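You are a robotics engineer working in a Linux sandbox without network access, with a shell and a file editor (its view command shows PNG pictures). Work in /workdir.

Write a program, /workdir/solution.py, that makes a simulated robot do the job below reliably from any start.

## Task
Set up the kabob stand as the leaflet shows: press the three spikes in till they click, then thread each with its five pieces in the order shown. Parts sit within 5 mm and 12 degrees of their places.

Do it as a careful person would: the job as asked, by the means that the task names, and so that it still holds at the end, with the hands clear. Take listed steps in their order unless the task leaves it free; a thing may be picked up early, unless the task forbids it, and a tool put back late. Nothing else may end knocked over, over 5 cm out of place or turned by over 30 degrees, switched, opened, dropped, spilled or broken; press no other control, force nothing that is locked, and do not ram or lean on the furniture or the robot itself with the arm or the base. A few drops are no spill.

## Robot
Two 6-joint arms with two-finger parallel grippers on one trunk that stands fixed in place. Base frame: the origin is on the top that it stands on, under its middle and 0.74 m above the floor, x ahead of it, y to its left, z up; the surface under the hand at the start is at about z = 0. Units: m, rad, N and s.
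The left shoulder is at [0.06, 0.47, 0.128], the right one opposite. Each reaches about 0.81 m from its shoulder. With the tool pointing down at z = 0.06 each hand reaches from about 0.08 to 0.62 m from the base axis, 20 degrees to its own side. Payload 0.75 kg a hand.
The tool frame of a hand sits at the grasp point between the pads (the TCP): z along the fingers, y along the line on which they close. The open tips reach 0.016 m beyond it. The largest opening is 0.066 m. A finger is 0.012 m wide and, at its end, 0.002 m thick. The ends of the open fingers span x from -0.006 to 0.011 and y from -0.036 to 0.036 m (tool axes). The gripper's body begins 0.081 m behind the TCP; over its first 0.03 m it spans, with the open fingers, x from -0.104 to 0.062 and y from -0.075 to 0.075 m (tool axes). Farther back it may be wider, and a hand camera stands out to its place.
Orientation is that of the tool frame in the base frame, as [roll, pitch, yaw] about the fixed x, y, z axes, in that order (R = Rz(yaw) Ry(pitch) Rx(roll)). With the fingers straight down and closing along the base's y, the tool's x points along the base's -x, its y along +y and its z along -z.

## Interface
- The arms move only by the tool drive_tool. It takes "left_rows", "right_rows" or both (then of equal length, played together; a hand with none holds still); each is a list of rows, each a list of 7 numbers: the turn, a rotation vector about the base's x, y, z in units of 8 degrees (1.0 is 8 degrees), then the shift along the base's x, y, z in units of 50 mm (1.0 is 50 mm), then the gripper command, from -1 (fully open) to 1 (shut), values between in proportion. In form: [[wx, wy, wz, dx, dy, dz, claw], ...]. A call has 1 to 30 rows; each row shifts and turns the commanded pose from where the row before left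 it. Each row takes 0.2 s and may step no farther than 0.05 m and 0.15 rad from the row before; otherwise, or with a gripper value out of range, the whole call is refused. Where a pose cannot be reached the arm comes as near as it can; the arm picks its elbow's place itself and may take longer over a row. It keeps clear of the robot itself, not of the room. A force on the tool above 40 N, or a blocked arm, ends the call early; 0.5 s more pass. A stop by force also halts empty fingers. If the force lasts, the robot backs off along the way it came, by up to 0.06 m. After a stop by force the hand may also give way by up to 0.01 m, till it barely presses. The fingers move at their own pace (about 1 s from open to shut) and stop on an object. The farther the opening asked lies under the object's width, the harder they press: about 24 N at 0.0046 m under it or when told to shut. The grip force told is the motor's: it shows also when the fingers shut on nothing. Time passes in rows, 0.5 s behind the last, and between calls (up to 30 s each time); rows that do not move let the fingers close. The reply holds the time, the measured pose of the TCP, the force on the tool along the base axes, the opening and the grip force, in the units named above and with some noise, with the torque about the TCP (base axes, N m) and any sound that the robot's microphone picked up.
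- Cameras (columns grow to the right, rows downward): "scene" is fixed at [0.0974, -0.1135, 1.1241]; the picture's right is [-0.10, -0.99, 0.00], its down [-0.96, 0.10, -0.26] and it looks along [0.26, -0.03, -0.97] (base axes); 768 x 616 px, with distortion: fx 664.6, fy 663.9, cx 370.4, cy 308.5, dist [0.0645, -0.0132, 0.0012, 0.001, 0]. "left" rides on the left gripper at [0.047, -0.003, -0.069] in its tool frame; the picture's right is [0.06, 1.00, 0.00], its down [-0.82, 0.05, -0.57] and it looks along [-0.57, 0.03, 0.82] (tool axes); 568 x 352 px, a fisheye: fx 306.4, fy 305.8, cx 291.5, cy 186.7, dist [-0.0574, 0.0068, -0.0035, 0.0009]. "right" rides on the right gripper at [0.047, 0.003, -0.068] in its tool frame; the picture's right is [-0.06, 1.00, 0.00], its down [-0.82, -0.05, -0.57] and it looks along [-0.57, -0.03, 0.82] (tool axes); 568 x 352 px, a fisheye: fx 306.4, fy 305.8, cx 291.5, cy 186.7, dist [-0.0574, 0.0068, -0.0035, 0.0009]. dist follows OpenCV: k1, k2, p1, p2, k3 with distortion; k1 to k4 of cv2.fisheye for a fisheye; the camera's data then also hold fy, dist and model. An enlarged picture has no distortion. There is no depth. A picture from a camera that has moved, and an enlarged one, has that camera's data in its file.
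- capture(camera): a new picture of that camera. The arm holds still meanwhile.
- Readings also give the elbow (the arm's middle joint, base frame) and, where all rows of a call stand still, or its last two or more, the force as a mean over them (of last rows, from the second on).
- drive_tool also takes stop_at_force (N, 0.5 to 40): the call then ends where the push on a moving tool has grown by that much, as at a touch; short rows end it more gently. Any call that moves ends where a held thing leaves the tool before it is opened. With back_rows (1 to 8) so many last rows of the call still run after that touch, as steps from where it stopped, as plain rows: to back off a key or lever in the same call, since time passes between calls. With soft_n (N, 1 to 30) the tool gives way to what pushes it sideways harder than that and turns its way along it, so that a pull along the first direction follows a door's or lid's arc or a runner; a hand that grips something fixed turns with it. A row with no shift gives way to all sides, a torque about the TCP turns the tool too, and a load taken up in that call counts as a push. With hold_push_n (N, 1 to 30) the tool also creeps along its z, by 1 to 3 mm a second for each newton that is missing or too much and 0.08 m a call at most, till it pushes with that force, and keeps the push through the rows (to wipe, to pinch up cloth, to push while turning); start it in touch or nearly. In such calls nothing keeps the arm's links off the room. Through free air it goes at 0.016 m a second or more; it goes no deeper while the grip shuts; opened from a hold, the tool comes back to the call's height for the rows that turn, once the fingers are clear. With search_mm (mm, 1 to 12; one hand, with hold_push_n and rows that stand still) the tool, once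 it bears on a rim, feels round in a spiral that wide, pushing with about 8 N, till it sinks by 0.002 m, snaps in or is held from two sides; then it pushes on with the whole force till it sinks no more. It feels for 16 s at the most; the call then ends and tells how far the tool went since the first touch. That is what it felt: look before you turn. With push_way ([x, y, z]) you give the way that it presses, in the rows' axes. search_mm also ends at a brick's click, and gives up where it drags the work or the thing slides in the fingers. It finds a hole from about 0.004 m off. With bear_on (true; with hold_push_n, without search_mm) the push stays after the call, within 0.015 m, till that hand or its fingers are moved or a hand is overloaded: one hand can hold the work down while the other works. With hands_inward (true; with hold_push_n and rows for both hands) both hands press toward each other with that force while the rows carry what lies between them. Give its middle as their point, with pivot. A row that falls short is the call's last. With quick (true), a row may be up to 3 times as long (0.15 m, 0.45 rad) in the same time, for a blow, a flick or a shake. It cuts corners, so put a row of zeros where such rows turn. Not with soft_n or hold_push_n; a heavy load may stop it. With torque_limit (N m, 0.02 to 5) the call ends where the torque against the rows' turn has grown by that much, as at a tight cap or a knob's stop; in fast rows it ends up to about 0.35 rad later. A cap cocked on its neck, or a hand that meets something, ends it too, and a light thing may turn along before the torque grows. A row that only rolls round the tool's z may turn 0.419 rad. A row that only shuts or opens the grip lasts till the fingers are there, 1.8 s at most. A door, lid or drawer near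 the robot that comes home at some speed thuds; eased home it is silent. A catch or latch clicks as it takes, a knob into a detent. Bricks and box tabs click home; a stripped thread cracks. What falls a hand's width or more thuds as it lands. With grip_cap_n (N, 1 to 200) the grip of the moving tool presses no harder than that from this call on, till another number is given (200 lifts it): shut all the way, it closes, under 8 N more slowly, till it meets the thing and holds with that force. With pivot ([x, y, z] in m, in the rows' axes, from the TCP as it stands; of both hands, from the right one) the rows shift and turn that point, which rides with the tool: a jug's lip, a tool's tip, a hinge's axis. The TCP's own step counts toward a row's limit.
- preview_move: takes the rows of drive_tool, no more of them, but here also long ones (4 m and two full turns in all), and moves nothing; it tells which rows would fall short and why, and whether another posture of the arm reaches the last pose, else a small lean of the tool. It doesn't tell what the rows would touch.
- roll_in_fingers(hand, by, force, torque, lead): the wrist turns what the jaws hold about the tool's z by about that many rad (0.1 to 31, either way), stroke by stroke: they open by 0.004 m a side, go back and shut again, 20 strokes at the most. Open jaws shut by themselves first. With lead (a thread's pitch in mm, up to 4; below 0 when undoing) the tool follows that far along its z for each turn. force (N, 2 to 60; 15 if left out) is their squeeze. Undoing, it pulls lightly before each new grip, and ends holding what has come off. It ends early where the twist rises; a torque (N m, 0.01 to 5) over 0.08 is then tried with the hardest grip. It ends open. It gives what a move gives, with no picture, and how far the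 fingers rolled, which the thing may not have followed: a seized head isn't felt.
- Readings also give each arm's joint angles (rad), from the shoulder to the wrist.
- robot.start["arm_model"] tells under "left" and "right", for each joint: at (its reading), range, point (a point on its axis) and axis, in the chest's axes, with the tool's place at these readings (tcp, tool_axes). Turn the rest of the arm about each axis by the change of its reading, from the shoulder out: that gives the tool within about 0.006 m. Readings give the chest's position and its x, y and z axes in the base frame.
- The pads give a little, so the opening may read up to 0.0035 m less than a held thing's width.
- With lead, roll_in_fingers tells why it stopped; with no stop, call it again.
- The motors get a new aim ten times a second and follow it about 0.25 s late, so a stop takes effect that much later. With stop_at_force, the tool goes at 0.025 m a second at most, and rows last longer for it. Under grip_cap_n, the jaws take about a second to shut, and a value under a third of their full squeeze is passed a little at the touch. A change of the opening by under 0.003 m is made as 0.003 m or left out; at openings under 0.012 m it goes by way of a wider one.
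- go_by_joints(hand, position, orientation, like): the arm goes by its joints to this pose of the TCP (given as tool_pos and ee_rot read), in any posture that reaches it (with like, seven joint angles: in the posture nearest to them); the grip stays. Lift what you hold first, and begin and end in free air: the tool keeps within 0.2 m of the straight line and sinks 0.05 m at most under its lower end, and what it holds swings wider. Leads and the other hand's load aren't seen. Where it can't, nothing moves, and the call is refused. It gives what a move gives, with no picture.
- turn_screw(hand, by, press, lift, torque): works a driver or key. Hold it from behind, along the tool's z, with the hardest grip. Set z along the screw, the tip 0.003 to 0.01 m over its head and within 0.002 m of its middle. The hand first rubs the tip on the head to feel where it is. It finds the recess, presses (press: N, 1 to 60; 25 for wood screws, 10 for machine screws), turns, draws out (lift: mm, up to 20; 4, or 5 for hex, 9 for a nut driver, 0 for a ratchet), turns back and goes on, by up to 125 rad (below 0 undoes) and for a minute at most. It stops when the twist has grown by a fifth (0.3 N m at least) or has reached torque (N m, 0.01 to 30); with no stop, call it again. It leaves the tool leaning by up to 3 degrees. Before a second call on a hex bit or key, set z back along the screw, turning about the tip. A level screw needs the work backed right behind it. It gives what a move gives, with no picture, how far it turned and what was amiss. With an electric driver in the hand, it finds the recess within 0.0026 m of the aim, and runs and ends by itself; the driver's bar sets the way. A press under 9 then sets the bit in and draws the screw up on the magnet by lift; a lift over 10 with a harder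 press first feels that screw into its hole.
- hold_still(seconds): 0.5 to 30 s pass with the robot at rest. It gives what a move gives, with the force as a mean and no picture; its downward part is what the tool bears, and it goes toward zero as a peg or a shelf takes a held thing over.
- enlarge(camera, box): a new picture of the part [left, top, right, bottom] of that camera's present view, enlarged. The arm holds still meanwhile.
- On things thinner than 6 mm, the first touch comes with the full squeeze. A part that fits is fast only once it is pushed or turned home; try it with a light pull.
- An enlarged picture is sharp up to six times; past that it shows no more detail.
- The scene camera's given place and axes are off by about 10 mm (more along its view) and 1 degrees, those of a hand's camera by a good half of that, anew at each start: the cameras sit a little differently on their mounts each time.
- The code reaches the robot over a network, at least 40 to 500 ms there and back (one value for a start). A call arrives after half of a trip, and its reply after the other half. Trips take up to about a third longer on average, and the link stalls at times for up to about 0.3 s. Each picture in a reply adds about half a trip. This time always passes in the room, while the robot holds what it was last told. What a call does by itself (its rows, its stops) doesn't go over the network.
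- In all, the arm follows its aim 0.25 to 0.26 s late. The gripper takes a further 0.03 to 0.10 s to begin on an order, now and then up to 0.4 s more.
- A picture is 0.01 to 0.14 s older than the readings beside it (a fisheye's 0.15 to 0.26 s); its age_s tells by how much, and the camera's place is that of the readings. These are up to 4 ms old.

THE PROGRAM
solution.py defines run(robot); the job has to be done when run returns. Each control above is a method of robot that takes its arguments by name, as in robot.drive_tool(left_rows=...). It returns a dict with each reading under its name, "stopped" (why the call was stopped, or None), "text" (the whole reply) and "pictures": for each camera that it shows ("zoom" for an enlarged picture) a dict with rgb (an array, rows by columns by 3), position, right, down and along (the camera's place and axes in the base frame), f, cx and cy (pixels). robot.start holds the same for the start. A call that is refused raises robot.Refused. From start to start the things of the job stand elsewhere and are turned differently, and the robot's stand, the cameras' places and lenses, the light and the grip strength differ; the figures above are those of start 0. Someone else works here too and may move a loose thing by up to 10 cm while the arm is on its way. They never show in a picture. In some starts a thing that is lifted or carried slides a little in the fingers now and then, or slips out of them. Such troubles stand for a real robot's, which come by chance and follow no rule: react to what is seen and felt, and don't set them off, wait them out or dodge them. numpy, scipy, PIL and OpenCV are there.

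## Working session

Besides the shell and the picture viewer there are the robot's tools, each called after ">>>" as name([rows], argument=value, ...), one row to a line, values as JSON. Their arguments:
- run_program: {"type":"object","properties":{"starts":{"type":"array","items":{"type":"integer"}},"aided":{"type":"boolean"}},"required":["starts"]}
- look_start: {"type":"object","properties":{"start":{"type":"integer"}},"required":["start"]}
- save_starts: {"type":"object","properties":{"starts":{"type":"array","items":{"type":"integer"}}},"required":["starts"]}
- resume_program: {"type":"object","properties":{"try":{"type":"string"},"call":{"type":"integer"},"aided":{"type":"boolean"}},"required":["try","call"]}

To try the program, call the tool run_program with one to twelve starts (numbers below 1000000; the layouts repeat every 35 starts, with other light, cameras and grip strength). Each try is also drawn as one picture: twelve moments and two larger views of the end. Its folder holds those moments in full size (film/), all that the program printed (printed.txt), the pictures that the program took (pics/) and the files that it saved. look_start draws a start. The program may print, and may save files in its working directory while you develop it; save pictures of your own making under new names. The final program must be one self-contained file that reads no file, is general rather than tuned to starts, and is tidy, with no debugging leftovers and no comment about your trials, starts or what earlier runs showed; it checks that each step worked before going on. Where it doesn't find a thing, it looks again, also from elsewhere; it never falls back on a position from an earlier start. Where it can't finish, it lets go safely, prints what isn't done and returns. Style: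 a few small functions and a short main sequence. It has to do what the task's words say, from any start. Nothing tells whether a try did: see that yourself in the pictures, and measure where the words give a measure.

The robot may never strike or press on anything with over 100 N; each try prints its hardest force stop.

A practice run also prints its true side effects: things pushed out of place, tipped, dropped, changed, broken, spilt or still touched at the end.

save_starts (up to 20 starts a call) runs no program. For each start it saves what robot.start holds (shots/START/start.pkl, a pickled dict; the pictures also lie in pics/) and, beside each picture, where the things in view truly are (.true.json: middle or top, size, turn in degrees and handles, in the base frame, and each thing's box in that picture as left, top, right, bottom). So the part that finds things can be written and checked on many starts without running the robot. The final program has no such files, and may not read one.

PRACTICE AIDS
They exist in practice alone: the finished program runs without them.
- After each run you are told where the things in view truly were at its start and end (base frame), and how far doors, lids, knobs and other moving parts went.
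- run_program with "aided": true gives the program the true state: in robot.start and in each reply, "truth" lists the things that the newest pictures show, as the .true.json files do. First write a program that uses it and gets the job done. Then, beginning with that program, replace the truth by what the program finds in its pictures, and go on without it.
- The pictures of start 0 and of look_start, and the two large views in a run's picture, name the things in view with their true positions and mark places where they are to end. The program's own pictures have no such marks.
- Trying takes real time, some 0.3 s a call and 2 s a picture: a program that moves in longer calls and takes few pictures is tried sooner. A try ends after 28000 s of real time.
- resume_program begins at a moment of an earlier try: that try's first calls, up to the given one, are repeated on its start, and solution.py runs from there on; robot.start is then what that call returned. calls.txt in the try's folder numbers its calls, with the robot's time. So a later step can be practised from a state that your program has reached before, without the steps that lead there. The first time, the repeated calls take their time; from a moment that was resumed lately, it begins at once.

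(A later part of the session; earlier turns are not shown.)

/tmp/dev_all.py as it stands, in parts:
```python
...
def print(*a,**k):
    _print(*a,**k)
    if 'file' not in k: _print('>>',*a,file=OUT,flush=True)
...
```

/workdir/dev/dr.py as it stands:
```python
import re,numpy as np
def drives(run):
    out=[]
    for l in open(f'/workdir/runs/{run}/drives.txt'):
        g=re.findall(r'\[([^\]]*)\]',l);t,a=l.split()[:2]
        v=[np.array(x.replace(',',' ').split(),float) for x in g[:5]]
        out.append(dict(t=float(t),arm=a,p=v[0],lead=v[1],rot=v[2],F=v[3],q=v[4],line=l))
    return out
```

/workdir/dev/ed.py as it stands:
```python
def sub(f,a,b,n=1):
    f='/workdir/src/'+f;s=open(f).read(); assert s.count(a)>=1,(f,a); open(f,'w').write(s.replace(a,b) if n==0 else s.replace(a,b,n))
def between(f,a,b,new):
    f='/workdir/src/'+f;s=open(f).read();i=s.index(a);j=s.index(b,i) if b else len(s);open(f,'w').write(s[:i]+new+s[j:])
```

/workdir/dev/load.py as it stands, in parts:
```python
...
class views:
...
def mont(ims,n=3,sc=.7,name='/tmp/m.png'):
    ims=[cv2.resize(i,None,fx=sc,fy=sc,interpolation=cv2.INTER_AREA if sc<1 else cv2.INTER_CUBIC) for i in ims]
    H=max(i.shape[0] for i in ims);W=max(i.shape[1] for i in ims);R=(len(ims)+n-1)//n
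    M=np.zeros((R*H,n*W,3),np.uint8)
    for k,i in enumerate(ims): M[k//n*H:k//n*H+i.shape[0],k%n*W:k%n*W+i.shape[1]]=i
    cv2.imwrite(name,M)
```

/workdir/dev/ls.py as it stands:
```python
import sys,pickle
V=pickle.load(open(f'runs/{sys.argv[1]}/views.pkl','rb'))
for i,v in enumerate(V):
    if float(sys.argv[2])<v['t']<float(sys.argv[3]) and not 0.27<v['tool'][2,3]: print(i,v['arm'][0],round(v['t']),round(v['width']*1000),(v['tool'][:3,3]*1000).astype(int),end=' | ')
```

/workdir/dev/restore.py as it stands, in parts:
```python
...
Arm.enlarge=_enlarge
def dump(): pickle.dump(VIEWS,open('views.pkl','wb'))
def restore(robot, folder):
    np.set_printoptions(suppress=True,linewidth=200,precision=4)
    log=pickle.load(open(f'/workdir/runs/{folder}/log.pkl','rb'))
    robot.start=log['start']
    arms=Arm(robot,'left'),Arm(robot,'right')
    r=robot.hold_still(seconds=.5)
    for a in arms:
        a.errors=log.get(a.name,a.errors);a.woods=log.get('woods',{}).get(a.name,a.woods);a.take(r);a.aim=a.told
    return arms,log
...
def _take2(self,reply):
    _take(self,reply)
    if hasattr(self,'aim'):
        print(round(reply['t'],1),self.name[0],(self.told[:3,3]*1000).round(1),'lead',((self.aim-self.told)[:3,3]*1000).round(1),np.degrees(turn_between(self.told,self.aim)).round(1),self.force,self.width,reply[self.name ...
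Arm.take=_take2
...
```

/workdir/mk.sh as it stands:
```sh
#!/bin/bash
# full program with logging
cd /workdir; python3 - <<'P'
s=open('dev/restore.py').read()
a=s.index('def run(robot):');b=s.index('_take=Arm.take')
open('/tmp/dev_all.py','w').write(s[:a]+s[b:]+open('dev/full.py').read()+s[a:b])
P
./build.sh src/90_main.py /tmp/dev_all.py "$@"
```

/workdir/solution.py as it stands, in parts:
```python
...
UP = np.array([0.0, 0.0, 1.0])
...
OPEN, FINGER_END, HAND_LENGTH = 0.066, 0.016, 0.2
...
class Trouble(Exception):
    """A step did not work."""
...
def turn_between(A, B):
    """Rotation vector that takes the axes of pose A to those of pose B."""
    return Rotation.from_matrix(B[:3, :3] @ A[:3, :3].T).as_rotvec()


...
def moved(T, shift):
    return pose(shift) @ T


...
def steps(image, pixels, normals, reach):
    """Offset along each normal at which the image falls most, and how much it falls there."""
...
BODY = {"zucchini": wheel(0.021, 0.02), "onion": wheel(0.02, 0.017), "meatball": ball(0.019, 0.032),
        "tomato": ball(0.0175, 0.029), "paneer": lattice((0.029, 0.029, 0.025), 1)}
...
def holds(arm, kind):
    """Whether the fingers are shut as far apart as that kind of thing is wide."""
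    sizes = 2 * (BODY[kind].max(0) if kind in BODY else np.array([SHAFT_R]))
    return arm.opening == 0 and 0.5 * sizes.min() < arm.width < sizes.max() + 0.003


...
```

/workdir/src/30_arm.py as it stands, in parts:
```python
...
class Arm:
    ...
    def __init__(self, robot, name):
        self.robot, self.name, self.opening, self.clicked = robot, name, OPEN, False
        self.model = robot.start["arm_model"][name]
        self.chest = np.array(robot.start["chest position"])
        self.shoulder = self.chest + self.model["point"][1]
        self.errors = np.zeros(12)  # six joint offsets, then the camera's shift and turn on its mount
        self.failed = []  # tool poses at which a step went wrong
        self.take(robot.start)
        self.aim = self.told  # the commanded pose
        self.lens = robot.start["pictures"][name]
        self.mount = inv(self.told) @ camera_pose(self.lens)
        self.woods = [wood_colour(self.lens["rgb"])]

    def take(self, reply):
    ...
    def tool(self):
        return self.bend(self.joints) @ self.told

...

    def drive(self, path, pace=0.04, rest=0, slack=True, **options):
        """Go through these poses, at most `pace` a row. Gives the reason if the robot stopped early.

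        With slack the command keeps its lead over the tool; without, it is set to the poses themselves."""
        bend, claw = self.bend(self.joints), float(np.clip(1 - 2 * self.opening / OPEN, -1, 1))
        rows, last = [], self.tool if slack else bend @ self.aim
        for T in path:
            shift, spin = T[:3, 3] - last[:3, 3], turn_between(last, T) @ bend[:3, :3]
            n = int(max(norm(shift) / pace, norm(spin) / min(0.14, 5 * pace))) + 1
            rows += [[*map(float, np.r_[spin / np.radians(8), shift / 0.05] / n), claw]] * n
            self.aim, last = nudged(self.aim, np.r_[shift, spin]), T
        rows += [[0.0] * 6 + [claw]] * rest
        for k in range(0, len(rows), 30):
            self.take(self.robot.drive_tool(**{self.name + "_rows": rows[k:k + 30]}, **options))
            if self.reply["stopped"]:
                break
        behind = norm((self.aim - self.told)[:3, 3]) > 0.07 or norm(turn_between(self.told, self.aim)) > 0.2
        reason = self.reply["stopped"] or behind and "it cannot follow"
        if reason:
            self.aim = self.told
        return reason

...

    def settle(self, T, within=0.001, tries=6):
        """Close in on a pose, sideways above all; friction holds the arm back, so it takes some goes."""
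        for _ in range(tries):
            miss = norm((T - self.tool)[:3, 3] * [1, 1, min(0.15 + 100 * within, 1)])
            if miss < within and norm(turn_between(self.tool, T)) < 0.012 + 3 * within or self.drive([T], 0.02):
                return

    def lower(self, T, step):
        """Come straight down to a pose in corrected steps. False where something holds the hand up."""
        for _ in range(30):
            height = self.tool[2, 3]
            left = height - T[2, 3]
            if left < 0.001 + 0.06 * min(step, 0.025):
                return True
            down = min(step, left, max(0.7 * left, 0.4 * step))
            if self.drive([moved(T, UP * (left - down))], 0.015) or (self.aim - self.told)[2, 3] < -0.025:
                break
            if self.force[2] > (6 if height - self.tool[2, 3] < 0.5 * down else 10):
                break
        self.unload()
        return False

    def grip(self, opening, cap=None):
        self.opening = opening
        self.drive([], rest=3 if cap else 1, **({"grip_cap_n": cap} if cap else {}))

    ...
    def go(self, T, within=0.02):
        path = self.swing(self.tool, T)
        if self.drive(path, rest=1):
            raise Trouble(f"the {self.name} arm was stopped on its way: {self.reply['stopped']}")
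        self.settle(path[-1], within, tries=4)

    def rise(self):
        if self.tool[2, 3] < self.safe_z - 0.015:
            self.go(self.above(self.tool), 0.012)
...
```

View /tmp/m.png

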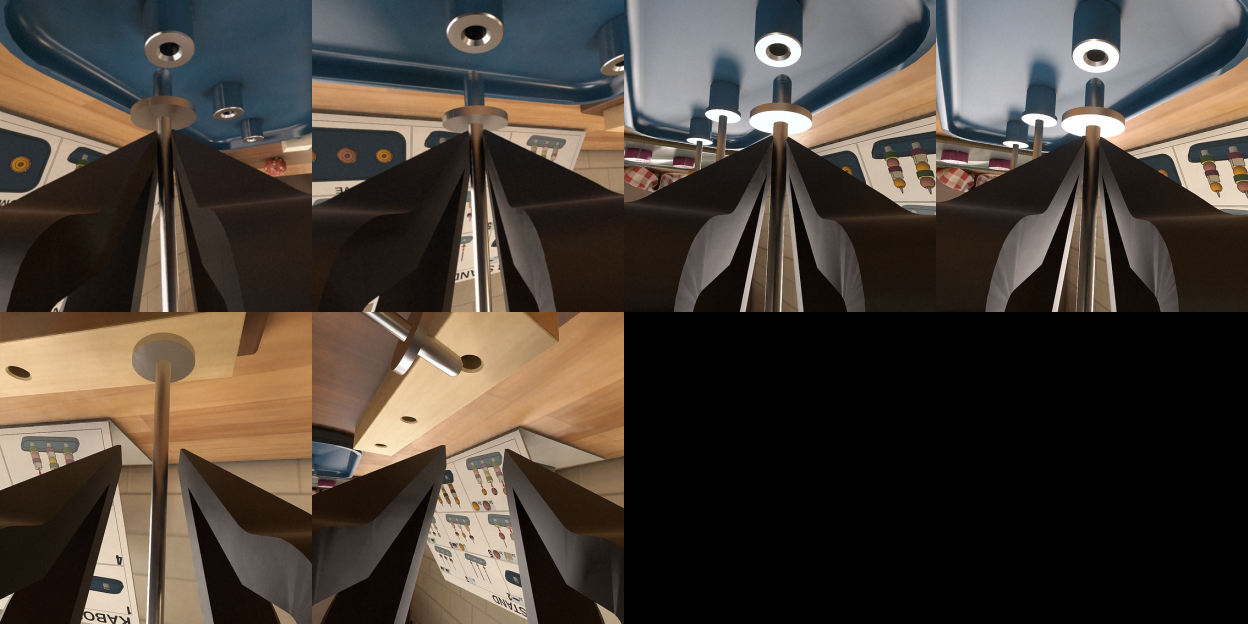

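```bash
cd /workdir && cat > dev/brief.py <<'P'
import sys,re
# compact log: lines round events only
for run in sys.argv[1:]:
    L=open(f'/workdir/runs/{run}/log.txt').read().split('\n');keep=set()
    for i,l in enumerate(L):
        if l.startswith('>>'):
            j=i
            while j>0 and not L[j].startswith(('PIECE','SPIKE')) and not (j<i and L[j].startswith('>>')): j-=1
            keep|=set(range(j,i+1))
    print('=====',run)
    for i in sorted(keep): print(i,re.sub(r' +',' ',L[i].replace('[ ','[').replace(' ]',']')))
P
python3 dev/brief.py 027_start18; python3 dev/brief.py 027_start21 | cut -c1-110
```

```text
===== 027_start18
58 PIECE 0 2 zucchini left [-119. 34. 0.] direct 494.1
59  pregrasp [0.2 1.2 2.6] 1.0
60  grip [1.5 -0.7 0.1] 0.041 2.8
61  in hand [-1.2 2.2 -1.4] [-0.5 -0.1 1.] 0.88 0.041
62  in hand [-1.2 -0.7 1.] [0.6 -0.1 -0.4] 0.98 0.041
63  in hand [0.2 -0. -0.1] [0.2 -0. 0.2] 0.96 0.041
64  tip [-4.7 5.7 3.] 1.0
65  thread left [-51. 34. 0.] drop 0.018
66  in hand [2.2 -3.5 7.8] [-5.9 21.8 6.9] 0.49 0.0
67 >> the zucchini has left its place in the hand
70 PIECE 1 0 meatball left [-90. 40. 0.] direct 544.3
71  pregrasp [0.5 -1.7 3.6] 0.06
72 >> the meatball has moved
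107 PIECE 2 0 onion right [-19. 30. 0.] direct 726.5
108  pregrasp [0.2 -0.8 3.] 0.91
109 >> the fingers met something beside the onion
111 PIECE 2 0 onion right [97. 30. 0.] direct 751.1
112  pregrasp [-0. 1.6 2.9] 0.99
113  grip [-1.8 0.2 -0.9] 0.0425 4.3
114  in hand [3.7 -3.4 10.5] [0. -0.2 -0.3] 1.0 0.0378
115  in hand [-0.1 1.3 0.4] [0.2 -0. 0.2] 0.89 0.0378
116  in hand [-0.1 0.2 -0.5] [0.5 0.1 1.2] 0.92 0.0378
117  tip [-0.3 4.9 0.6] 0.99
118  thread right [59. 30. 1.] drop 0.002
119  in hand [-2.2 2.2 -1.1] [2.4 24.6 -2.3] 0.5 0.0
120 >> the onion has left its place in the hand
210 PIECE 4 2 tomato left [-80. 25. 0.] direct 1242.1
211  pregrasp [-0.3 -1.8 -2.3] 0.98
212  grip [0.3 0.3 -2.] 0.0328 4.8
213  in hand [-0.3 2.1 -0.5] [4.1 -2.3 -2.] 0.91 0.0328
214  in hand [0. -0.1 -0.] [-2.1 -2.3 0.9] 1.0 0.0328
215  in hand [-0.2 0.2 0.6] [2.1 2.3 -0.8] 1.0 0.0328
216  tip [-3.2 6.6 3.8] 0.94
217  thread left [-84. 23. 5.] drop 0.002
218  in hand [0.5 -0.2 -0.7] [-0. -6.9 -0.] 0.92 0.0328
219  seated [-2.9 2.4 0.5] [-0.1 0.2 0.2] 0.77
220 >> done: three spikes clicked in, five pieces seen seated on each
===== 027_start21
50 PIECE 0 2 zucchini left [-21. 34. 0.] direct 525.2
51  pregrasp [0.1 1.3 3.2] 0.99
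52  grip [2.9 3. -1.4] 0.0494 2.3
53 >> the fingers did not close on the zucchini
110 PIECE 2 1 tomato left [-80. 40. 0.] direct 919.9
111  pregrasp [-1.2 -2.9 -1.] 1.0
112  grip [0.5 1.7 -3.8] 0.0307 5.1
113  in hand [-0.2 -0.6 2.] [-0. 0. 0.] 0.97 0.0307
114  in hand [0.3 0.7 -0.2] [0. -2.3 -0.] 0.96 0.0307
115  in hand [-1.2 -0.4 2.8] [0. 0. -0.] 0.88 0.0307
116  tip [-3.8 -1. 1.5] 1.0
117  thread left [-2. 38. 0.] drop 0.002
118  in hand [1.1 0.8 -3.3] [0. -4.6 -0.] 0.89 0.0307
119  seated [-4.1 -1.4 0.9] [-0. -0.1 -0.2] 0.89
120 >> no onion is seen that can be taken; looking again
121  inspect right onion [0.679 -0.129 0.007] [0.01 0. 1. ] 0.99 1
122 >> no onion is seen that can be taken; looking again
123  inspect right onion [0.679 -0.129 0.007] [0.02 -0. 1. ] 0.99 1
124 >> no onion is seen that can be taken; looking again
126 PIECE 2 2 onion right [30. 40. 0.] relay 1187.9
127  pregrasp [0.8 -2.3 -3.1] 0.7
128  grip [-0.7 2.1 3.8] 0.0516 2.3
129 >> the fingers did not close on the onion
136 PIECE 2 2 onion left [139. -6. 0.] direct 1289.5
137  pregrasp [2.5 1.1 -0.6] 0.43
138 >> the onion has moved
151 PIECE 3 0 paneer left [-77. 25. 0.] direct 1390.5
152  pregrasp [-1.4 -0.9 2.] 0.97
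153  grip [-1. -0.2 -1.8] 0.0284 2.0
154  in hand [-1.1 -0. 0.3] [-0.2 0.3 0.3] 0.81 0.0284
155  in hand [-0.7 0.1 0.5] [0.3 -0.3 0.4] 0.97 0.0284
156  in hand [5. 1.4 -6.2] [-1. 2.8 -1.6] 0.93 0.0284
157  tip [-2.5 -1. 1.8] 0.99
158  thread left [-3. 28. -0.] drop 0.01
159  in hand [-5.9 -3.6 -4.] [-1.8 -5.9 -1.4] 0.77 0.0284
160  in hand [-1.9 -0.2 1.4] [-1.7 -0.3 -2.1] 0.79 0.0284
161  in hand [-2. -0.1 3.4] [1.1 -1.6 2.4] 0.84 0.0284
162  tip [-1.3 -2. 0.3] 0.98
163  thread left [-4. 20. -2.] drop 0.04
164  in hand [16.9 -3.4 0.6] [0.3 3.8 -0.8] 0.44 0.0
165 >> the paneer has left its place in the hand
184 PIECE 3 1 zucchini left [-32. 40. -0.] direct 1592.2
185  pregrasp [-0.7 1.2 3.4] 0.99
186  grip [0.4 0.7 -1.2] 0.038 5.4
187  in hand [-1.4 0.1 -0.1] [-0.1 -0.5 -0.3] 0.98 0.038
188  in hand [-0.3 0.5 1.1] [-0.4 0. -0.2] 0.98 0.038
189  in hand [0.4 0.1 0.] [-0.3 0. -0.3] 0.98 0.038
190  tip [-3.2 -0.7 2.2] 1.0
191  thread left [-3. 40. 0.] drop 0.002
192  in hand [-0.2 -0.7 0.3] [-0.3 0. -0.5] 0.96 0.038
193  seated [-3. -1.9 0.3] [0.7 0.5 0.3] 0.97
194 >> no paneer is seen that can be taken; looking again
195  inspect left paneer [0.565 0.339 0.028] [-0.17 0.96 0.22] 0.39 1
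196  inspect left paneer [0.581 0.329 0.01] [0.78 -0.12 0.61] 0.57 1
197  inspect left paneer [0.562 0.332 0.025] [0.7 0.45 -0.56] 0.62 1
198 >> no paneer is seen that can be taken; looking again
200 PIECE 3 2 paneer right [-76. 18. 16.] relay 1802.6
201  pregrasp [2.5 -1.9 -0.4] 0.7
202  grip [-0.8 -0.2 -1.6] 0.0 2.9
203 >> the fingers did not close on the paneer
206 PIECE 3 2 paneer right [-37. -9. -20.] relay 1850.3
207  pregrasp [4.2 2.4 -0.9] 0.59
208  grip [-0.3 -0.6 -2.3] 0.0029 5.3
209 >> the fingers did not close on the paneer
211 PIECE 3 2 paneer right [-52. -28. 13.] relay 1888.4
212  pregrasp [1.8 -1.9 -6.5] 0.62
213  grip [0.6 -0.2 -1.4] 0.004 12.0
214 >> the fingers did not close on the paneer
216 PIECE 3 2 paneer right [-16. 13. -10.] relay 1932.5
217  pregrasp [-2.2 2.1 -3.7] 0.66
218  grip [-0.9 -0.9 -1.2] 0.0 5.9
219 >> the fingers did not close on the paneer
222 PIECE 3 2 paneer right [-6. 26. 11.] relay 1971.1
223  pregrasp [-0.7 -5.7 6.4] 0.7
224  grip [-1.7 0.7 -2.4] 0.0 6.0
225 >> the fingers did not close on the paneer
226 >> the paneer is not on its spike; looking again
227  inspect right paneer [0.588 -0.046 0.012] [-0.07 0.17 -0.98] 0.54 1
228  inspect right paneer [0.587 -0.051 0.018] [-0.34 -0.13 0.93] 0.59 1
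229  inspect right paneer [0.592 -0.043 0.006] [0.47 -0.14 -0.87] 0.45 1
230 >> a paneer is not where it was seen; looking again
231  inspect left paneer [0.438 0.081 0.011] [-0.31 0.88 0.37] 0.73 1
232 >> no paneer is seen that can be taken; looking again
233 >> stopped: a paneer is not where it was seen
234 >> not done at the right socket: tomato
235 >> not done at the middle socket: meatball
236 >> not done at the left socket: paneer, tomato
```

```bash
cd /workdir && cat > dev/d.py <<'P'
import sys,re
a,b=float(sys.argv[2]),float(sys.argv[3])
for l in open(f'/workdir/runs/{sys.argv[1]}/drives.txt'):
    if a<=float(l.split()[0])<=b:
        g=re.findall(r'\[([^\]]*)\]',l);f=lambda s:' '.join(str(round(float(x))) for x in s.replace(',',' ').split())
        rest=re.sub(r'\[[^\]]*\]','|',l).split('|')
        print(*l.split()[:2],f(g[0]),'L',f(g[1]),'F',f(g[3]),rest[4].strip(),g[4] if len(sys.argv)>4 else '',rest[5].strip())
P
python3 dev/d.py 027_start18 512 530; echo; python3 dev/d.py 027_start18 772 790; echo;  python3 dev/d.py 027_start21 1412 1456
```

```text
512.3 l 148 60 82 L 3 -5 7 F 0 0 -3 0.041 3.7  
514.5 l 152 54 268 L -2 1 7 F 0 0 -2 0.041 3.5  
517.9 l 280 83 276 L -1 -3 -2 F -1 3 -3 0.041 3.3  
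518.6 l 279 78 266 L 2 -2 -1 F -2 3 -2 0.041 3.5  
519.8 l 282 77 231 L 0 -1 -6 F 0 0 1 0.041 3.1  
520.9 l 311 102 218 L -3 0 1 F 2 -4 1 0.041 3.6  
521.6 l 308 103 224 L -3 -1 2 F 2 -3 -1 0.041 3.0  
522.8 l 303 107 230 L -3 0 0 F 2 -4 1 0.041 3.8  
523.6 l 302 108 228 L -2 0 1 F 3 -4 1 0.041 3.3  
524.4 l 302 108 218 L -1 -1 -3 F 1 -2 1 0.041 3.3  
525.1 l 303 109 214 L -1 -2 -8 F 0 0 2 0.041 3.3  
525.9 l 302 107 206 L 0 -1 -7 F -1 0 0 0.041 3.4  
526.6 l 302 108 199 L 1 -2 -8 F 0 0 2 0.041 3.6  
527.4 l 303 107 191 L 1 -1 -8 F 0 0 2 0.041 3.5  
528.1 l 304 108 184 L 0 -1 -9 F 0 -1 2 0.041 3.1  
529.3 l 302 108 174 L 1 -2 -7 F 0 0 2 0.0328 0.0  stopped in row 1 (left hand): the held thing left the tool; the commanded pose is now the measured one heard: thud stopped in row 1 (left hand): the held thing left the tool; the commanded pose is now the measured one

773.7 r 229 -295 272 L 0 1 -4 F -1 0 -3 0.0378 2.5  
777.4 r 269 -45 269 L -1 1 -1 F -1 -4 -2 0.0378 2.9  
778.4 r 271 -47 240 L -1 -3 -1 F 2 3 1 0.0378 2.6  
779.5 r 302 -70 237 L -2 -4 2 F 3 4 2 0.0378 2.5  
780.2 r 300 -71 240 L -2 -4 3 F 2 4 0 0.0378 2.5  
781.1 r 301 -72 240 L -1 -3 2 F 2 3 1 0.0378 1.6  
782.2 r 300 -70 244 L 0 1 -1 F -2 -2 -2 0.0378 2.7  
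783.0 r 301 -66 243 L 0 2 -4 F -2 -3 -2 0.0378 2.7  
783.8 r 302 -65 236 L -1 1 -10 F 0 1 1 0.0378 2.9  
784.5 r 302 -65 224 L -2 0 -10 F 0 0 2 0.0378 2.4  
785.3 r 301 -66 216 L -2 0 -8 F 0 0 2 0.0378 1.9  
786.0 r 301 -66 209 L -2 1 -9 F 0 0 1 0.0378 1.9  
786.8 r 301 -66 201 L -2 0 -9 F 0 0 2 0.0378 2.5  
787.5 r 302 -66 193 L -2 0 -9 F 0 -1 2 0.0378 2.3  
788.3 r 302 -66 188 L -2 1 -9 F 0 1 2 0.0378 2.4  
789.5 r 301 -65 184 L -1 0 -8 F -1 -1 0 0.0209 0.1  stopped in row 1 (right hand): the held thing left the tool; the commanded pose is now the measured one stopped in row 1 (right hand): the held thing left the tool; the commanded pose is now the measured one

1414.8 l 497 335 274 L 1 -2 0 F -4 1 -2 0.0284 2.9  
1421.3 l 393 102 270 L 2 -2 -3 F -2 5 -3 0.0284 2.5  
1422.3 l 398 100 268 L 3 2 -1 F 2 -3 2 0.0284 2.5  
1423.7 l 400 102 220 L 2 2 6 F 3 -6 2 0.0284 3.0  
1425.5 l 396 72 235 L 3 -2 -1 F -3 5 -3 0.0284 2.6  
1426.5 l 399 69 229 L 2 -3 -2 F -3 5 -2 0.0284 2.3  
1428.2 l 404 64 222 L 2 -1 0 F 3 -3 1 0.0284 2.6  
1429.3 l 405 64 217 L 1 1 8 F 4 -6 2 0.0284 2.6  
1430.3 l 404 66 224 L 1 1 9 F 2 -4 0 0.0284 2.6  
1431.8 l 403 66 224 L 0 0 12 F 1 -2 -2 0.0284 2.4  
1432.8 l 402 66 226 L 0 -1 12 F 2 -4 -1 0.0284 2.3  
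1433.8 l 402 65 228 L 0 -1 10 F 0 1 -2 0.0284 2.9  
1434.9 l 402 64 217 L 0 0 8 F 4 -7 1 0.0284 2.2  
1435.9 l 401 64 208 L 1 0 7 F 3 -5 2 0.0284 2.5  
1436.9 l 402 66 204 L 1 -1 6 F 3 -5 1 0.0284 2.9  
1437.9 l 402 65 197 L 1 -1 5 F 3 -5 1 0.0284 2.4  
1439.0 l 403 65 192 L 0 -1 2 F 3 -4 2 0.0284 2.4  
1440.0 l 401 66 187 L 1 -1 -1 F 2 -5 4 0.0285 2.4  
1441.0 l 401 66 183 L 2 -2 -4 F 1 -2 3 0.0284 2.4  
1442.0 l 402 64 180 L 2 -2 -10 F -1 0 4 0.0285 2.7  
1443.1 l 402 65 172 L 3 -2 -8 F 1 -1 2 0.0284 2.4  
1445.0 l 401 66 178 L 3 -3 1 F -2 4 -2 0.0284 2.8  
1446.3 l 403 64 210 L 2 -2 0 F -2 5 -2 0.0284 2.9  
1447.4 l 401 65 223 L 2 -2 3 F -2 3 -2 0.0284 3.1  
1448.8 l 401 64 275 L 2 -1 -1 F -4 6 -4 0.0284 2.5  
1450.2 l 406 101 262 L -1 2 7 F 5 -6 3 0.0284 2.5  
1451.2 l 403 105 269 L -1 2 7 F 4 -6 4 0.0284 2.4  
1452.7 l 402 107 217 L 1 0 6 F 4 -5 2 0.0284 2.6  
1454.6 l 398 74 226 L 1 -3 -2 F -3 4 -2 0.0284 1.9  
1455.6 l 399 71 219 L 1 -4 -2 F -3 5 -2 0.0284 2.5  
```

```bash
cd /workdir && python3 dev/ls.py 027_start21 1395 1480; echo; python3 dev/ls.py 027_start21 525 545; echo; python3 dev/ls.py 027_start21 1185 1310;echo;  python3 dev/ls.py 027_start18 494 560; python3 dev/ls.py 027_start18 726 792
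```

```text
201 l 1401 41 [496 332  58] | 202 l 1412 28 [496 332  86] | 203 l 1424 28 [397  95 220] | 204 l 1426 28 [396  62 229] | 205 l 1443 28 [399  59 172] | 206 l 1453 28 [400 100 217] | 207 l 1456 28 [396  65 219] | 
78 l 525 66 [348  55 240] | 79 l 525 66 [348  55 240] | 80 l 534 54 [424 -49  60] | 
181 r 1188 66 [ 507 -220  244] | 182 r 1188 66 [ 507 -220  244] | 183 r 1197 54 [ 673 -131   58] | 184 r 1231 66 [ 509 -231  244] | 185 r 1231 66 [ 509 -231  244] | 186 r 1242 53 [ 605 -166   61] | 187 r 1252 39 [ 609 -167   86] | 188 l 1290 66 [159 226 244] | 189 l 1290 66 [159 226 244] | 190 l 1307 54 [176 136  38] | 
82 l 494 66 [123 170 247] | 83 l 494 66 [123 170 247] | 84 l 501 55 [150  57  56] | 85 l 512 41 [151  57  83] | 86 l 520 41 [283  74 233] | 87 l 522 41 [309 100 226] | 88 l 538 0 [347 113 232] | 89 l 542 55 [245 242 244] | 90 l 544 66 [369 241 241] | 91 l 544 66 [369 241 241] | 92 l 552 53 [462 175  62] | 117 r 726 66 [ 205 -331  245] | 118 r 726 66 [ 205 -331  245] | 119 r 735 53 [ 227 -294   60] | 120 r 751 66 [ 213 -337  243] | 121 r 751 66 [ 213 -337  243] | 122 r 759 53 [ 230 -299   60] | 123 r 772 38 [ 228 -297   88] | 124 r 778 38 [273 -42 240] | 125 r 780 38 [303 -66 239] | 
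```

```bash
cd /workdir && cat > dev/show.py <<'P'
import sys;sys.path.insert(0,'dev')
from load import *
ims=[];n=int(sys.argv[1]);sc=float(sys.argv[2])
for a in sys.argv[3:]:
    if '_' in a: V=views(a);continue
    d=V.D[int(a)];ims.append(cv2.imdecode(d['png'],1)[...,::-1].copy());cv2.putText(ims[-1],a,(5,40),0,1.3,(0,255,255),3)
mont(ims,n,sc)
P
python3 dev/show.py 5 0.45 027_start21 202 203 204 205 207 80 183 186 189 190 027_start18 87 92 119 122 123
```

```text
(no output)
```

View /tmp/m.png

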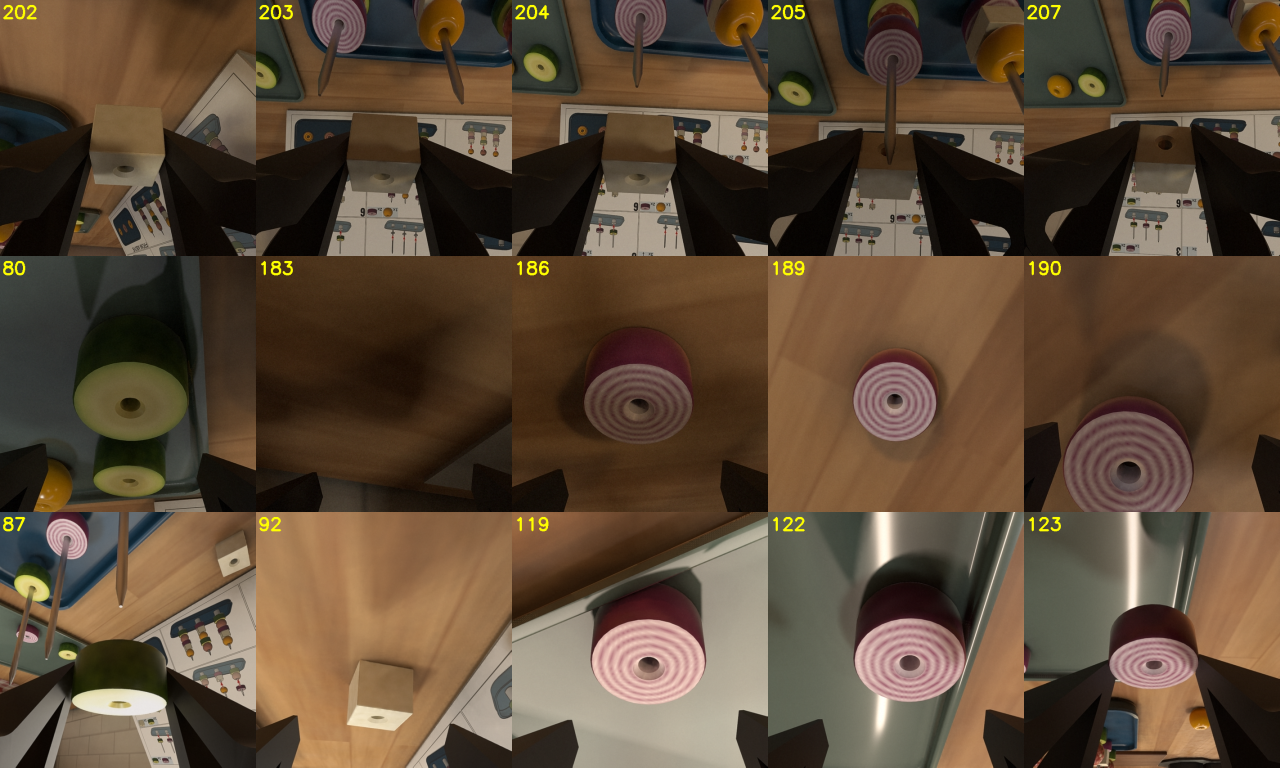

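```bash
cd /workdir && python3 dev/d.py 027_start21 535 543; echo; python3 dev/d.py 027_start21 1197 1207; echo; python3 dev/d.py 027_start18 736 742;echo;  python3 dev/d.py 027_start18 760 770; sed -n '130,137p' runs/027_start21/log.txt;  grep -h "  grip" runs/027_start{5,18,21}/log.txt | awk '{printf "%s/%s ", $(NF-1), $NF}'
```

```text
535.0 l 428 -42 56 L 3 -2 2 F -3 5 0 0.054 0.1  
536.0 l 429 -42 56 L 3 -4 5 F -2 6 0 0.054 0.0  
537.0 l 429 -43 57 L 3 -4 8 F 0 1 1 0.054 0.2  
538.0 l 431 -45 54 L 1 -2 -1 F 1 -2 1 0.054 0.0  
539.1 l 429 -42 42 L 0 -2 -3 F 0 -1 3 0.054 0.0  
540.1 l 429 -42 29 L 0 -4 -3 F 1 -1 2 0.054 0.1  
541.1 l 430 -41 24 L -2 -6 -3 F 0 1 2 0.0543 1.2  

1198.5 r 672 -136 55 L 3 -1 4 F 1 1 1 0.054 0.0  
1199.6 r 673 -139 52 L 3 0 8 F 1 1 1 0.054 0.0  
1200.7 r 675 -139 45 L 2 0 1 F 0 1 1 0.054 0.0  
1201.6 r 674 -141 32 L 1 3 2 F -2 -1 1 0.054 0.0  
1202.7 r 672 -138 20 L 2 2 1 F 0 0 0 0.054 0.1  
1203.7 r 673 -138 18 L 2 1 -2 F -11 -5 5 0.054 0.1  
1204.7 r 673 -138 18 L 3 0 -6 F -12 -7 10 0.054 0.1  
1205.7 r 673 -138 18 L 0 0 0 F 3 2 8 0.0539 0.1  

736.4 r 222 -305 45 L 0 0 -10 F -1 1 2 0.0526 0.0  
737.2 r 223 -303 32 L 0 -2 -10 F 0 1 2 0.0526 0.0  
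738.0 r 224 -305 26 L 0 -2 -11 F 0 2 2 0.0526 0.1  
738.7 r 224 -306 22 L 1 -1 -11 F -4 -2 10 0.0526 0.0  
739.5 r 223 -308 28 L 0 2 -6 F 1 1 -1 0.0526 0.1  
740.2 r 223 -307 29 L 1 2 -6 F 1 2 -2 0.0526 0.0  
741.0 r 222 -310 41 L 2 4 -4 F 0 0 -3 0.0526 0.0  
741.9 r 222 -308 70 L 1 5 -3 F 1 0 -2 0.0526 0.1  

760.3 r 228 -297 52 L 0 2 -12 F 1 -1 2 0.0526 0.1  
761.0 r 227 -295 37 L 0 1 -10 F 0 -1 2 0.0526 0.1  
761.8 r 228 -295 31 L 0 -1 -12 F 0 0 2 0.0529 0.5  
762.5 r 228 -295 28 L 0 -2 -13 F 0 1 2 0.0529 0.3  
768.5 r 226 -296 26 L 1 -1 -11 F -1 0 3 0.0425 4.3  
769.6 r 225 -299 37 L 3 2 -6 F 0 1 -3 0.0403 0.1  
>> the fingers did not close on the onion
  inspect right onion [ 0.608 -0.166  0.01 ] [0.02 0.01 1.  ] 0.99 1
PIECE 2 2 onion right [-5. 30. -0.] relay 1230.6
  pregrasp [ 2.2 -1.6  0.1] 1.0
  grip [ 0.2 -1.4 -1.4] 0.039 4.0
  in hand [-1.9  0.  -0.2] [-0.2  0.5  0.3] 0.97 0.039
  inspect left onion [ 0.18   0.136 -0.013] [-0.39  0.34  0.86] 0.9 1
PIECE 2 2 onion left [139.  -6.   0.] direct 1289.5
0.0048/33.3 0.0048/32.5 0.0044/33.3 0.0411/4.9 0.0363/5.1 0.0411/3.9 0.0303/10.4 0.0314/1.7 0.0281/5.0 0.0281/3.9 0.0281/4.2 0.0322/7.1 0.0314/3.3 0.0389/3.1 0.0337/4.0 0.0392/4.2 0.0285/2.5 0.0278/5.2 0.0385/3.8 0.0278/5.7 0.0329/2.8 0.0311/7.9 0.0326/2.3 0.0047/27.4 0.0043/28.4 0.0043/28.4 0.041/3.5 0.0385/5.1 0.0389/3.2 0.041/2.8 0.0338/3.0 0.0277/4.8 0.0342/2.7 0.0425/4.3 0.0338/2.9 0.0385/3.1 0.0281/3.5 0.0396/4.4 0.0281/4.3 0.031/4.1 0.0364/2.4 0.0342/2.6 0.0328/4.8 0.0046/32.6 0.0046/32.8 0.0045/33.3 0.039/3.1 0.0366/4.4 0.0494/2.3 0.0435/5.7 0.0299/2.3 0.0281/5.8 0.0304/11.3 0.0365/3.6 0.0307/5.1 0.0516/2.3 0.039/4.0 0.0387/4.8 0.0284/2.0 0.0282/4.2 0.038/5.4 0.0/2.9 0.0029/5.3 0.004/12.0 0.0/5.9 0.0/6.0 
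```

```bash
cd /workdir && python3 dev/brief.py 027_start5 | cut -c1-110 | awk '!/way down is blocked/' | head -90
```

```text
===== 027_start5
68 PIECE 1 0 meatball right [120. 34. 0.] direct 623.9
69  pregrasp [-2.7 -1. 0.4] 0.05
70 >> the meatball has moved
71  inspect right meatball [0.155 0.001 0.016] [0.49 0.43 0.76] 0.01 0.0
72  inspect right meatball [0.152 -0.005 0.03] [0.47 -0.56 0.68] 0.02 0.02
73  inspect right meatball [0.154 -0.007 0.03] [-0.61 -0.6 0.52] 0.01 0.01
74 >> a meatball is not where it was seen; looking again
92 PIECE 1 1 paneer left [ 0. -36. -1.] direct 824.1
93  pregrasp [0.3 1.5 -0.6] 0.9
94  grip [0.8 3.5 -1.1] 0.0281 3.9
95  in hand [0.4 0.8 0.4] [ 0.2 -11.5 -0.8] 0.83 0.0281
96 >> the paneer cannot be brought to its spike
117 PIECE 1 2 meatball left [-23. -14. -17.] relay 986.2
121 PIECE 1 2 meatball left [-80. -29. 0.] relay 1007.8
126 PIECE 1 2 meatball left [-60. -29. 0.] relay 1032.8
131 PIECE 1 2 meatball left [-41. -29. -0.] relay 1058.5
135 PIECE 1 2 meatball left [-110. -29. 0.] relay 1079.5
137 >> the meatball is not on its spike; looking again
140 PIECE 1 2 meatball left [-10. -29. 0.] relay 1162.5
145 PIECE 1 2 meatball left [170. 20. 0.] relay 1191.3
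150 PIECE 1 2 meatball left [-70. -14. -0.] relay 1230.3
155 PIECE 1 2 meatball left [-30. -14. -0.] relay 1255.8
160 PIECE 1 2 meatball left [10. -29. -0.] relay 1281.7
162 >> the meatball is not on its spike; looking again
165 PIECE 1 2 meatball left [-170. 20. 0.] relay 1365.4
170 PIECE 1 2 meatball left [-60. -29. 0.] relay 1398.2
175 PIECE 1 2 meatball left [-80. -29. 0.] relay 1421.6
179 PIECE 1 2 meatball left [-77. -44. 10.] direct 1441.7
184 PIECE 1 2 meatball left [ 0. -14. 0.] relay 1466.3
186 >> the meatball is not on its spike; looking again
189 PIECE 1 2 meatball left [-150. 20. 0.] relay 1553.0
194 PIECE 1 2 meatball left [-40. -29. -0.] relay 1583.6
199 PIECE 1 2 meatball left [162. 8. -11.] relay 1608.1
204 PIECE 1 2 meatball left [-130. -29. 0.] relay 1646.5
209 PIECE 1 2 meatball left [55. 30. -0.] relay 1676.6
210  pregrasp [-5. -0.5 9.3] 0.9
211  grip [0.1 2.1 -1.4] 0.0322 7.1
212  in hand [0.5 -0.5 2.3] [0. 0. -0.] 0.99 0.0322
213 >> the meatball is not on its spike; looking again
259 PIECE 3 0 paneer right [60. 40. 0.] direct 2032.3
260  pregrasp [2.6 -0.8 1.8] 0.97
261  grip [2.8 -0. -1.2] 0.0285 2.5
262  in hand [0.3 -2. -0.3] [-0.3 -1.5 0.2] 0.96 0.0285
263  in hand [2.6 1.3 -5.] [0.6 6. 0.3] 0.86 0.0285
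264  in hand [1.9 -3. -4.6] [-0.9 5.3 -1.1] 0.83 0.0285
265  tip [0.2 -1.5 3.7] 0.91
266  thread right [86. 50. 0.] drop 0.01
267  in hand [-4.2 -0.3 -1.1] [-0.6 0.2 0.1] 0.73 0.0285
268  in hand [-3.9 2.8 4.5] [ 1.1 -20. 0.8] 0.87 0.0285
269  in hand [1.7 1.7 8.5] [-2.8 22. -4.2] 0.86 0.0285
270  tip [-1.9 -0.4 1.9] 0.98
271  thread right [-8. 52. 1.] drop 0.018
272  in hand [-8.7 4. -7.1] [ 1.7 -43. 4.2] 0.84 0.0285
273  in hand [6.8 3.2 9.] [-2.6 -8.5 3.] 0.36 0.0
274 >> the paneer has left its place in the hand
275  seated [1.2 0. -0.6] [1.5 0.9 1.3] 0.3
276  seated [-4.2 0.1 -0.6] [-0.5 2.4 2.4] 0.29
277  seated [-0.8 -1.3 -0.3] [5. 5.4 -7.6] 0.19
278  inspect right paneer [0.214 0.201 0.018] [0.01 -0.13 0.99] 0.01 1
279  inspect right paneer [0.204 0.198 0.027] [0.95 -0.02 -0.3] 0.0 1
280  inspect right paneer [0.209 0.198 0.024] [-0.81 -0.35 0.48] 0.05 1
281 >> a paneer is not where it was seen; looking again
352 PIECE 4 2 tomato right [130. 30. 0.] direct 2576.8
353  pregrasp [0.4 -0.2 3.8] 1.0
354  grip [-1.1 -0.6 -1.6] 0.0326 2.3
355  in hand [-0.3 -3.1 -1.4] [2. -2.3 -1.1] 1.0 0.0326
356  in hand [-1.5 1.2 0.2] [-0. -0. 0.] 1.0 0.0326
357  in hand [0.2 0.6 1.2] [-0. 0. 0.] 0.92 0.0326
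358  tip [0.3 0.8 1.7] 0.97
359  thread right [66. 27. 3.] drop 0.01
360  in hand [-0. -0.4 0.1] [-0. -0. 0.] 1.0 0.0326
361  seated [-1.6 -1. 2.5] [0.3 -0.2 -0.] 0.89
362 >> done: three spikes clicked in, five pieces seen seated on each
```

```bash
cd /workdir && python3 dev/d.py 027_start5 986 1000 q; echo; python3 dev/d.py 027_start5 1008 1024 q | tail -5;  python3 dev/d.py 027_start21 541.5 550; python3 dev/ls.py 027_start5 826 850;  python3 dev/ls.py 027_start5 2035 2110
```

```text
986.2 l 69 284 248 L 0 -2 -10 F 0 1 -1 0.0659 0.1 1.59, -0.326, 0.0, 1.89, -0.066, 1.958, 0.559 
990.1 l 147 349 249 L -2 -1 -11 F 2 -2 1 0.0511 0.0 0.524, -0.593, 0.0, 2.084, 0.328, 1.874, 0.262 
990.9 l 138 344 249 L -3 -3 -11 F 2 -1 2 0.0511 0.1 0.518, -0.614, 0.0, 2.108, 0.38, 1.868, 0.234 
992.8 l 136 342 78 L -2 -3 -19 F 1 0 1 0.0511 0.1 0.529, -0.456, 0.0, 2.606, 0.389, 1.244, -0.021 
993.7 l 138 340 74 L -1 -5 -22 F -1 1 1 0.0511 0.1 0.532, -0.44, 0.0, 2.611, 0.394, 1.22, -0.012 
994.5 l 138 340 74 L 0 -6 -37 F 1 0 2 0.0511 0.0 0.532, -0.44, 0.0, 2.611, 0.396, 1.22, -0.012 
995.8 l 131 346 107 L 5 -6 -33 F -1 0 -2 0.0511 0.1 0.527, -0.55, 0.0, 2.557, 0.374, 1.379, 0.023 
996.6 l 131 346 107 L 5 -6 -33 F 0 -1 -2 0.0511 0.1 0.525, -0.55, 0.0, 2.555, 0.374, 1.379, 0.024 
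997.5 l 132 346 122 L 4 -6 -33 F 0 0 -1 0.0511 0.0 0.525, -0.572, 0.0, 2.517, 0.372, 1.436, 0.051 
998.6 l 132 347 151 L 4 -6 -32 F 0 1 -2 0.0511 0.1 0.522, -0.613, 0.0, 2.436, 0.365, 1.553, 0.077 
999.8 l 132 346 201 L 2 -6 -32 F 0 0 -1 0.0511 0.2 0.529, -0.641, 0.0, 2.283, 0.367, 1.719, 0.15 

1018.5 l 128 352 122 L 2 -8 -32 F 0 1 -3 0.0511 0.0 1.154, -0.283, 0.0, 2.339, -0.072, 1.63, -0.218 
1019.5 l 128 352 153 L 2 -8 -33 F 0 0 -2 0.0511 0.1 1.152, -0.33, 0.0, 2.267, -0.073, 1.747, -0.225 
1020.8 l 128 350 202 L 2 -6 -32 F 0 0 -3 0.0511 0.1 1.157, -0.377, 0.0, 2.136, -0.075, 1.925, -0.237 
1021.8 l 128 351 229 L 3 -5 -32 F 0 -1 -2 0.0511 0.1 1.157, -0.393, 0.0, 2.058, -0.079, 2.018, -0.253 
1023.2 l 134 342 250 L 3 -6 -33 F -2 2 -2 0.0659 0.0 1.15, -0.368, 0.0, 1.963, -0.086, 2.077, -0.276 
547.4 l 431 -40 23 L -3 -6 -1 F -3 6 3 0.0494 2.3  
549.0 l 432 -40 23 L -4 -7 -2 F 1 -1 1 0.0552 0.0  
550.0 l 430 -39 23 L -2 -8 13 F 0 2 -1 0.0552 0.0  
133 l 833 41 [348 312  66] | 134 l 844 28 [350 317  89] | 361 r 2039 42 [205 193  66] | 362 r 2049 28 [211 196  95] | 363 r 2060 28 [ 341 -151  233] | 364 r 2062 28 [ 310 -144  225] | 365 r 2073 28 [ 308 -142  172] | 366 r 2086 28 [ 319 -110  222] | 367 r 2088 28 [ 310 -148  220] | 368 r 2101 28 [ 303 -149  172] | 
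```

```bash
cd /workdir && python3 - <<'P'
import sys;sys.path.insert(0,'dev')
from ed import *
f='30_arm.py'
sub(f,'''        self.aim = self.told  # the commanded pose
''','')
between(f,'    def drive(','    def settle(','''    def drive(self, path, pace=0.04, rest=0, **options):
        """Step through these poses, at most `pace` a row. Gives the reason if the robot stopped early."""
        bend, claw = self.bend(self.joints)[:3, :3], float(np.clip(1 - 2 * self.opening / OPEN, -1, 1))
        rows, last = [], self.tool
        for T in path:
            shift, spin, last = T[:3, 3] - last[:3, 3], turn_between(last, T) @ bend, T
            n = int(max(norm(shift) / pace, norm(spin) / min(0.14, 5 * pace))) + 1
            rows += [[*map(float, np.r_[spin / np.radians(8), shift / 0.05] / n), claw]] * n
        rows += [[0.0] * 6 + [claw]] * rest
        for k in range(0, len(rows), 30):
            self.take(self.robot.drive_tool(**{self.name + "_rows": rows[k:k + 30]}, **options))
            if self.reply["stopped"]:
                return self.reply["stopped"]
        return None

    def unload(self):
        """Give way until the tool presses no harder than the joints' friction tells."""
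        for _ in range(4):
            if self.force[2] > 4 or norm(self.force) > 9:
                self.drive([moved(self.tool, self.force * [0.0004, 0.0004, 0.0008])], 0.015, rest=2)

''')
between(f,'    def lower(','    def grip(','''    def lower(self, T, step):
        """Come straight down to a pose in corrected steps. False where something holds the hand up."""
        lost = 0.0
        while lost < 0.06:
            height = self.tool[2, 3]
            left = height - T[2, 3]
            if left < 0.001 + 0.06 * min(step, 0.025):
                return True
            down = min(step, left, max(0.7 * left, 0.4 * step))
            stopped = self.drive([moved(T, UP * (left - down))], 0.015)
            short = down - (height - self.tool[2, 3])
            lost += short
            if stopped or self.force[2] > (6 if short > 0.5 * down else 10):
                break
        self.unload()
        return False

''')
sub(f,'''        self.settle(path[-1], within, tries=4)
''','''        self.settle(path[-1], within, tries=4)
        if norm((path[-1] - self.tool)[:3, 3]) > 0.05 or norm(turn_between(self.tool, path[-1])) > 0.2:
            raise Trouble(f"the {self.name} arm does not get where it is sent")
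''')
s=open('dev/restore.py').read()
s=s.replace(";a.aim=a.told","")
s=s.replace("if hasattr(self,'aim'):","if hasattr(self,'mount'):").replace("((self.aim-self.told)[:3,3]*1000).round(1),np.degrees(turn_between(self.told,self.aim)).round(1)","'[0] [0]'")
s=s.replace("if not l.startswith(('left','right','t:','chest'))]","if not re.match('left_|right_|t:|chest|left joints|right joints|stopped',l)]")
s="import re\n"+s
s=s.replace("def dump():","""_sih=see_in_hand
def see_in_hand(arm,kind,H,*a,**k):
    TAG[0]=(kind,H)
    try: return _sih(arm,kind,H,*a,**k)
    finally: TAG[0]=''
def dump():""")
open('dev/restore.py','w').write(s)
P
cat > dev/holds.py <<'P'
import sys;sys.path.insert(0,'dev')
from load import *
from solution import *
import re
def holds_of(run):
    V=views(run);L=open(f'runs/{run}/log.txt').read().split('\n');P=[]
    for l in L:
        m=re.match(r'PIECE \d \d (\w+) (\w+) \[(.*)\] (\w+) (.*)',l)
        if m: P.append((m[1],m[2],[float(x) for x in m[3].split()],m[4],float(m[5])))
    out=[]
    for p,q in zip(P,P[1:]+[(0,0,0,0,1e9)]):
        idx=[i for i,d in enumerate(V.D) if p[4]<d['t']<q[4] and d['arm']==p[1] and .02<d['width']<2*BODY[p[0]][:,0].max()+.002]
        if idx and p[3]=='direct' and p[2][1]>18 and abs(p[2][2])<1: out.append((p[0],np.radians(p[2][1]),idx))
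    return V,out
if __name__=='__main__':
    D=[]
    for run in ('027_start5','027_start18','027_start21'):
        V,out=holds_of(run)
        for kind,lean,idx in out: D.append((run,kind,lean,idx,[V.D[i] for i in idx]))
    pickle.dump(D,open('/tmp/holds.pkl','wb'));print(len(D),sum(len(d[3]) for d in D))
P
./mk.sh; python3 dev/holds.py; python3 dev/show.py 7 0.33 027_start5 134 362 363 364 365 366 367
```

```text
42 180
```

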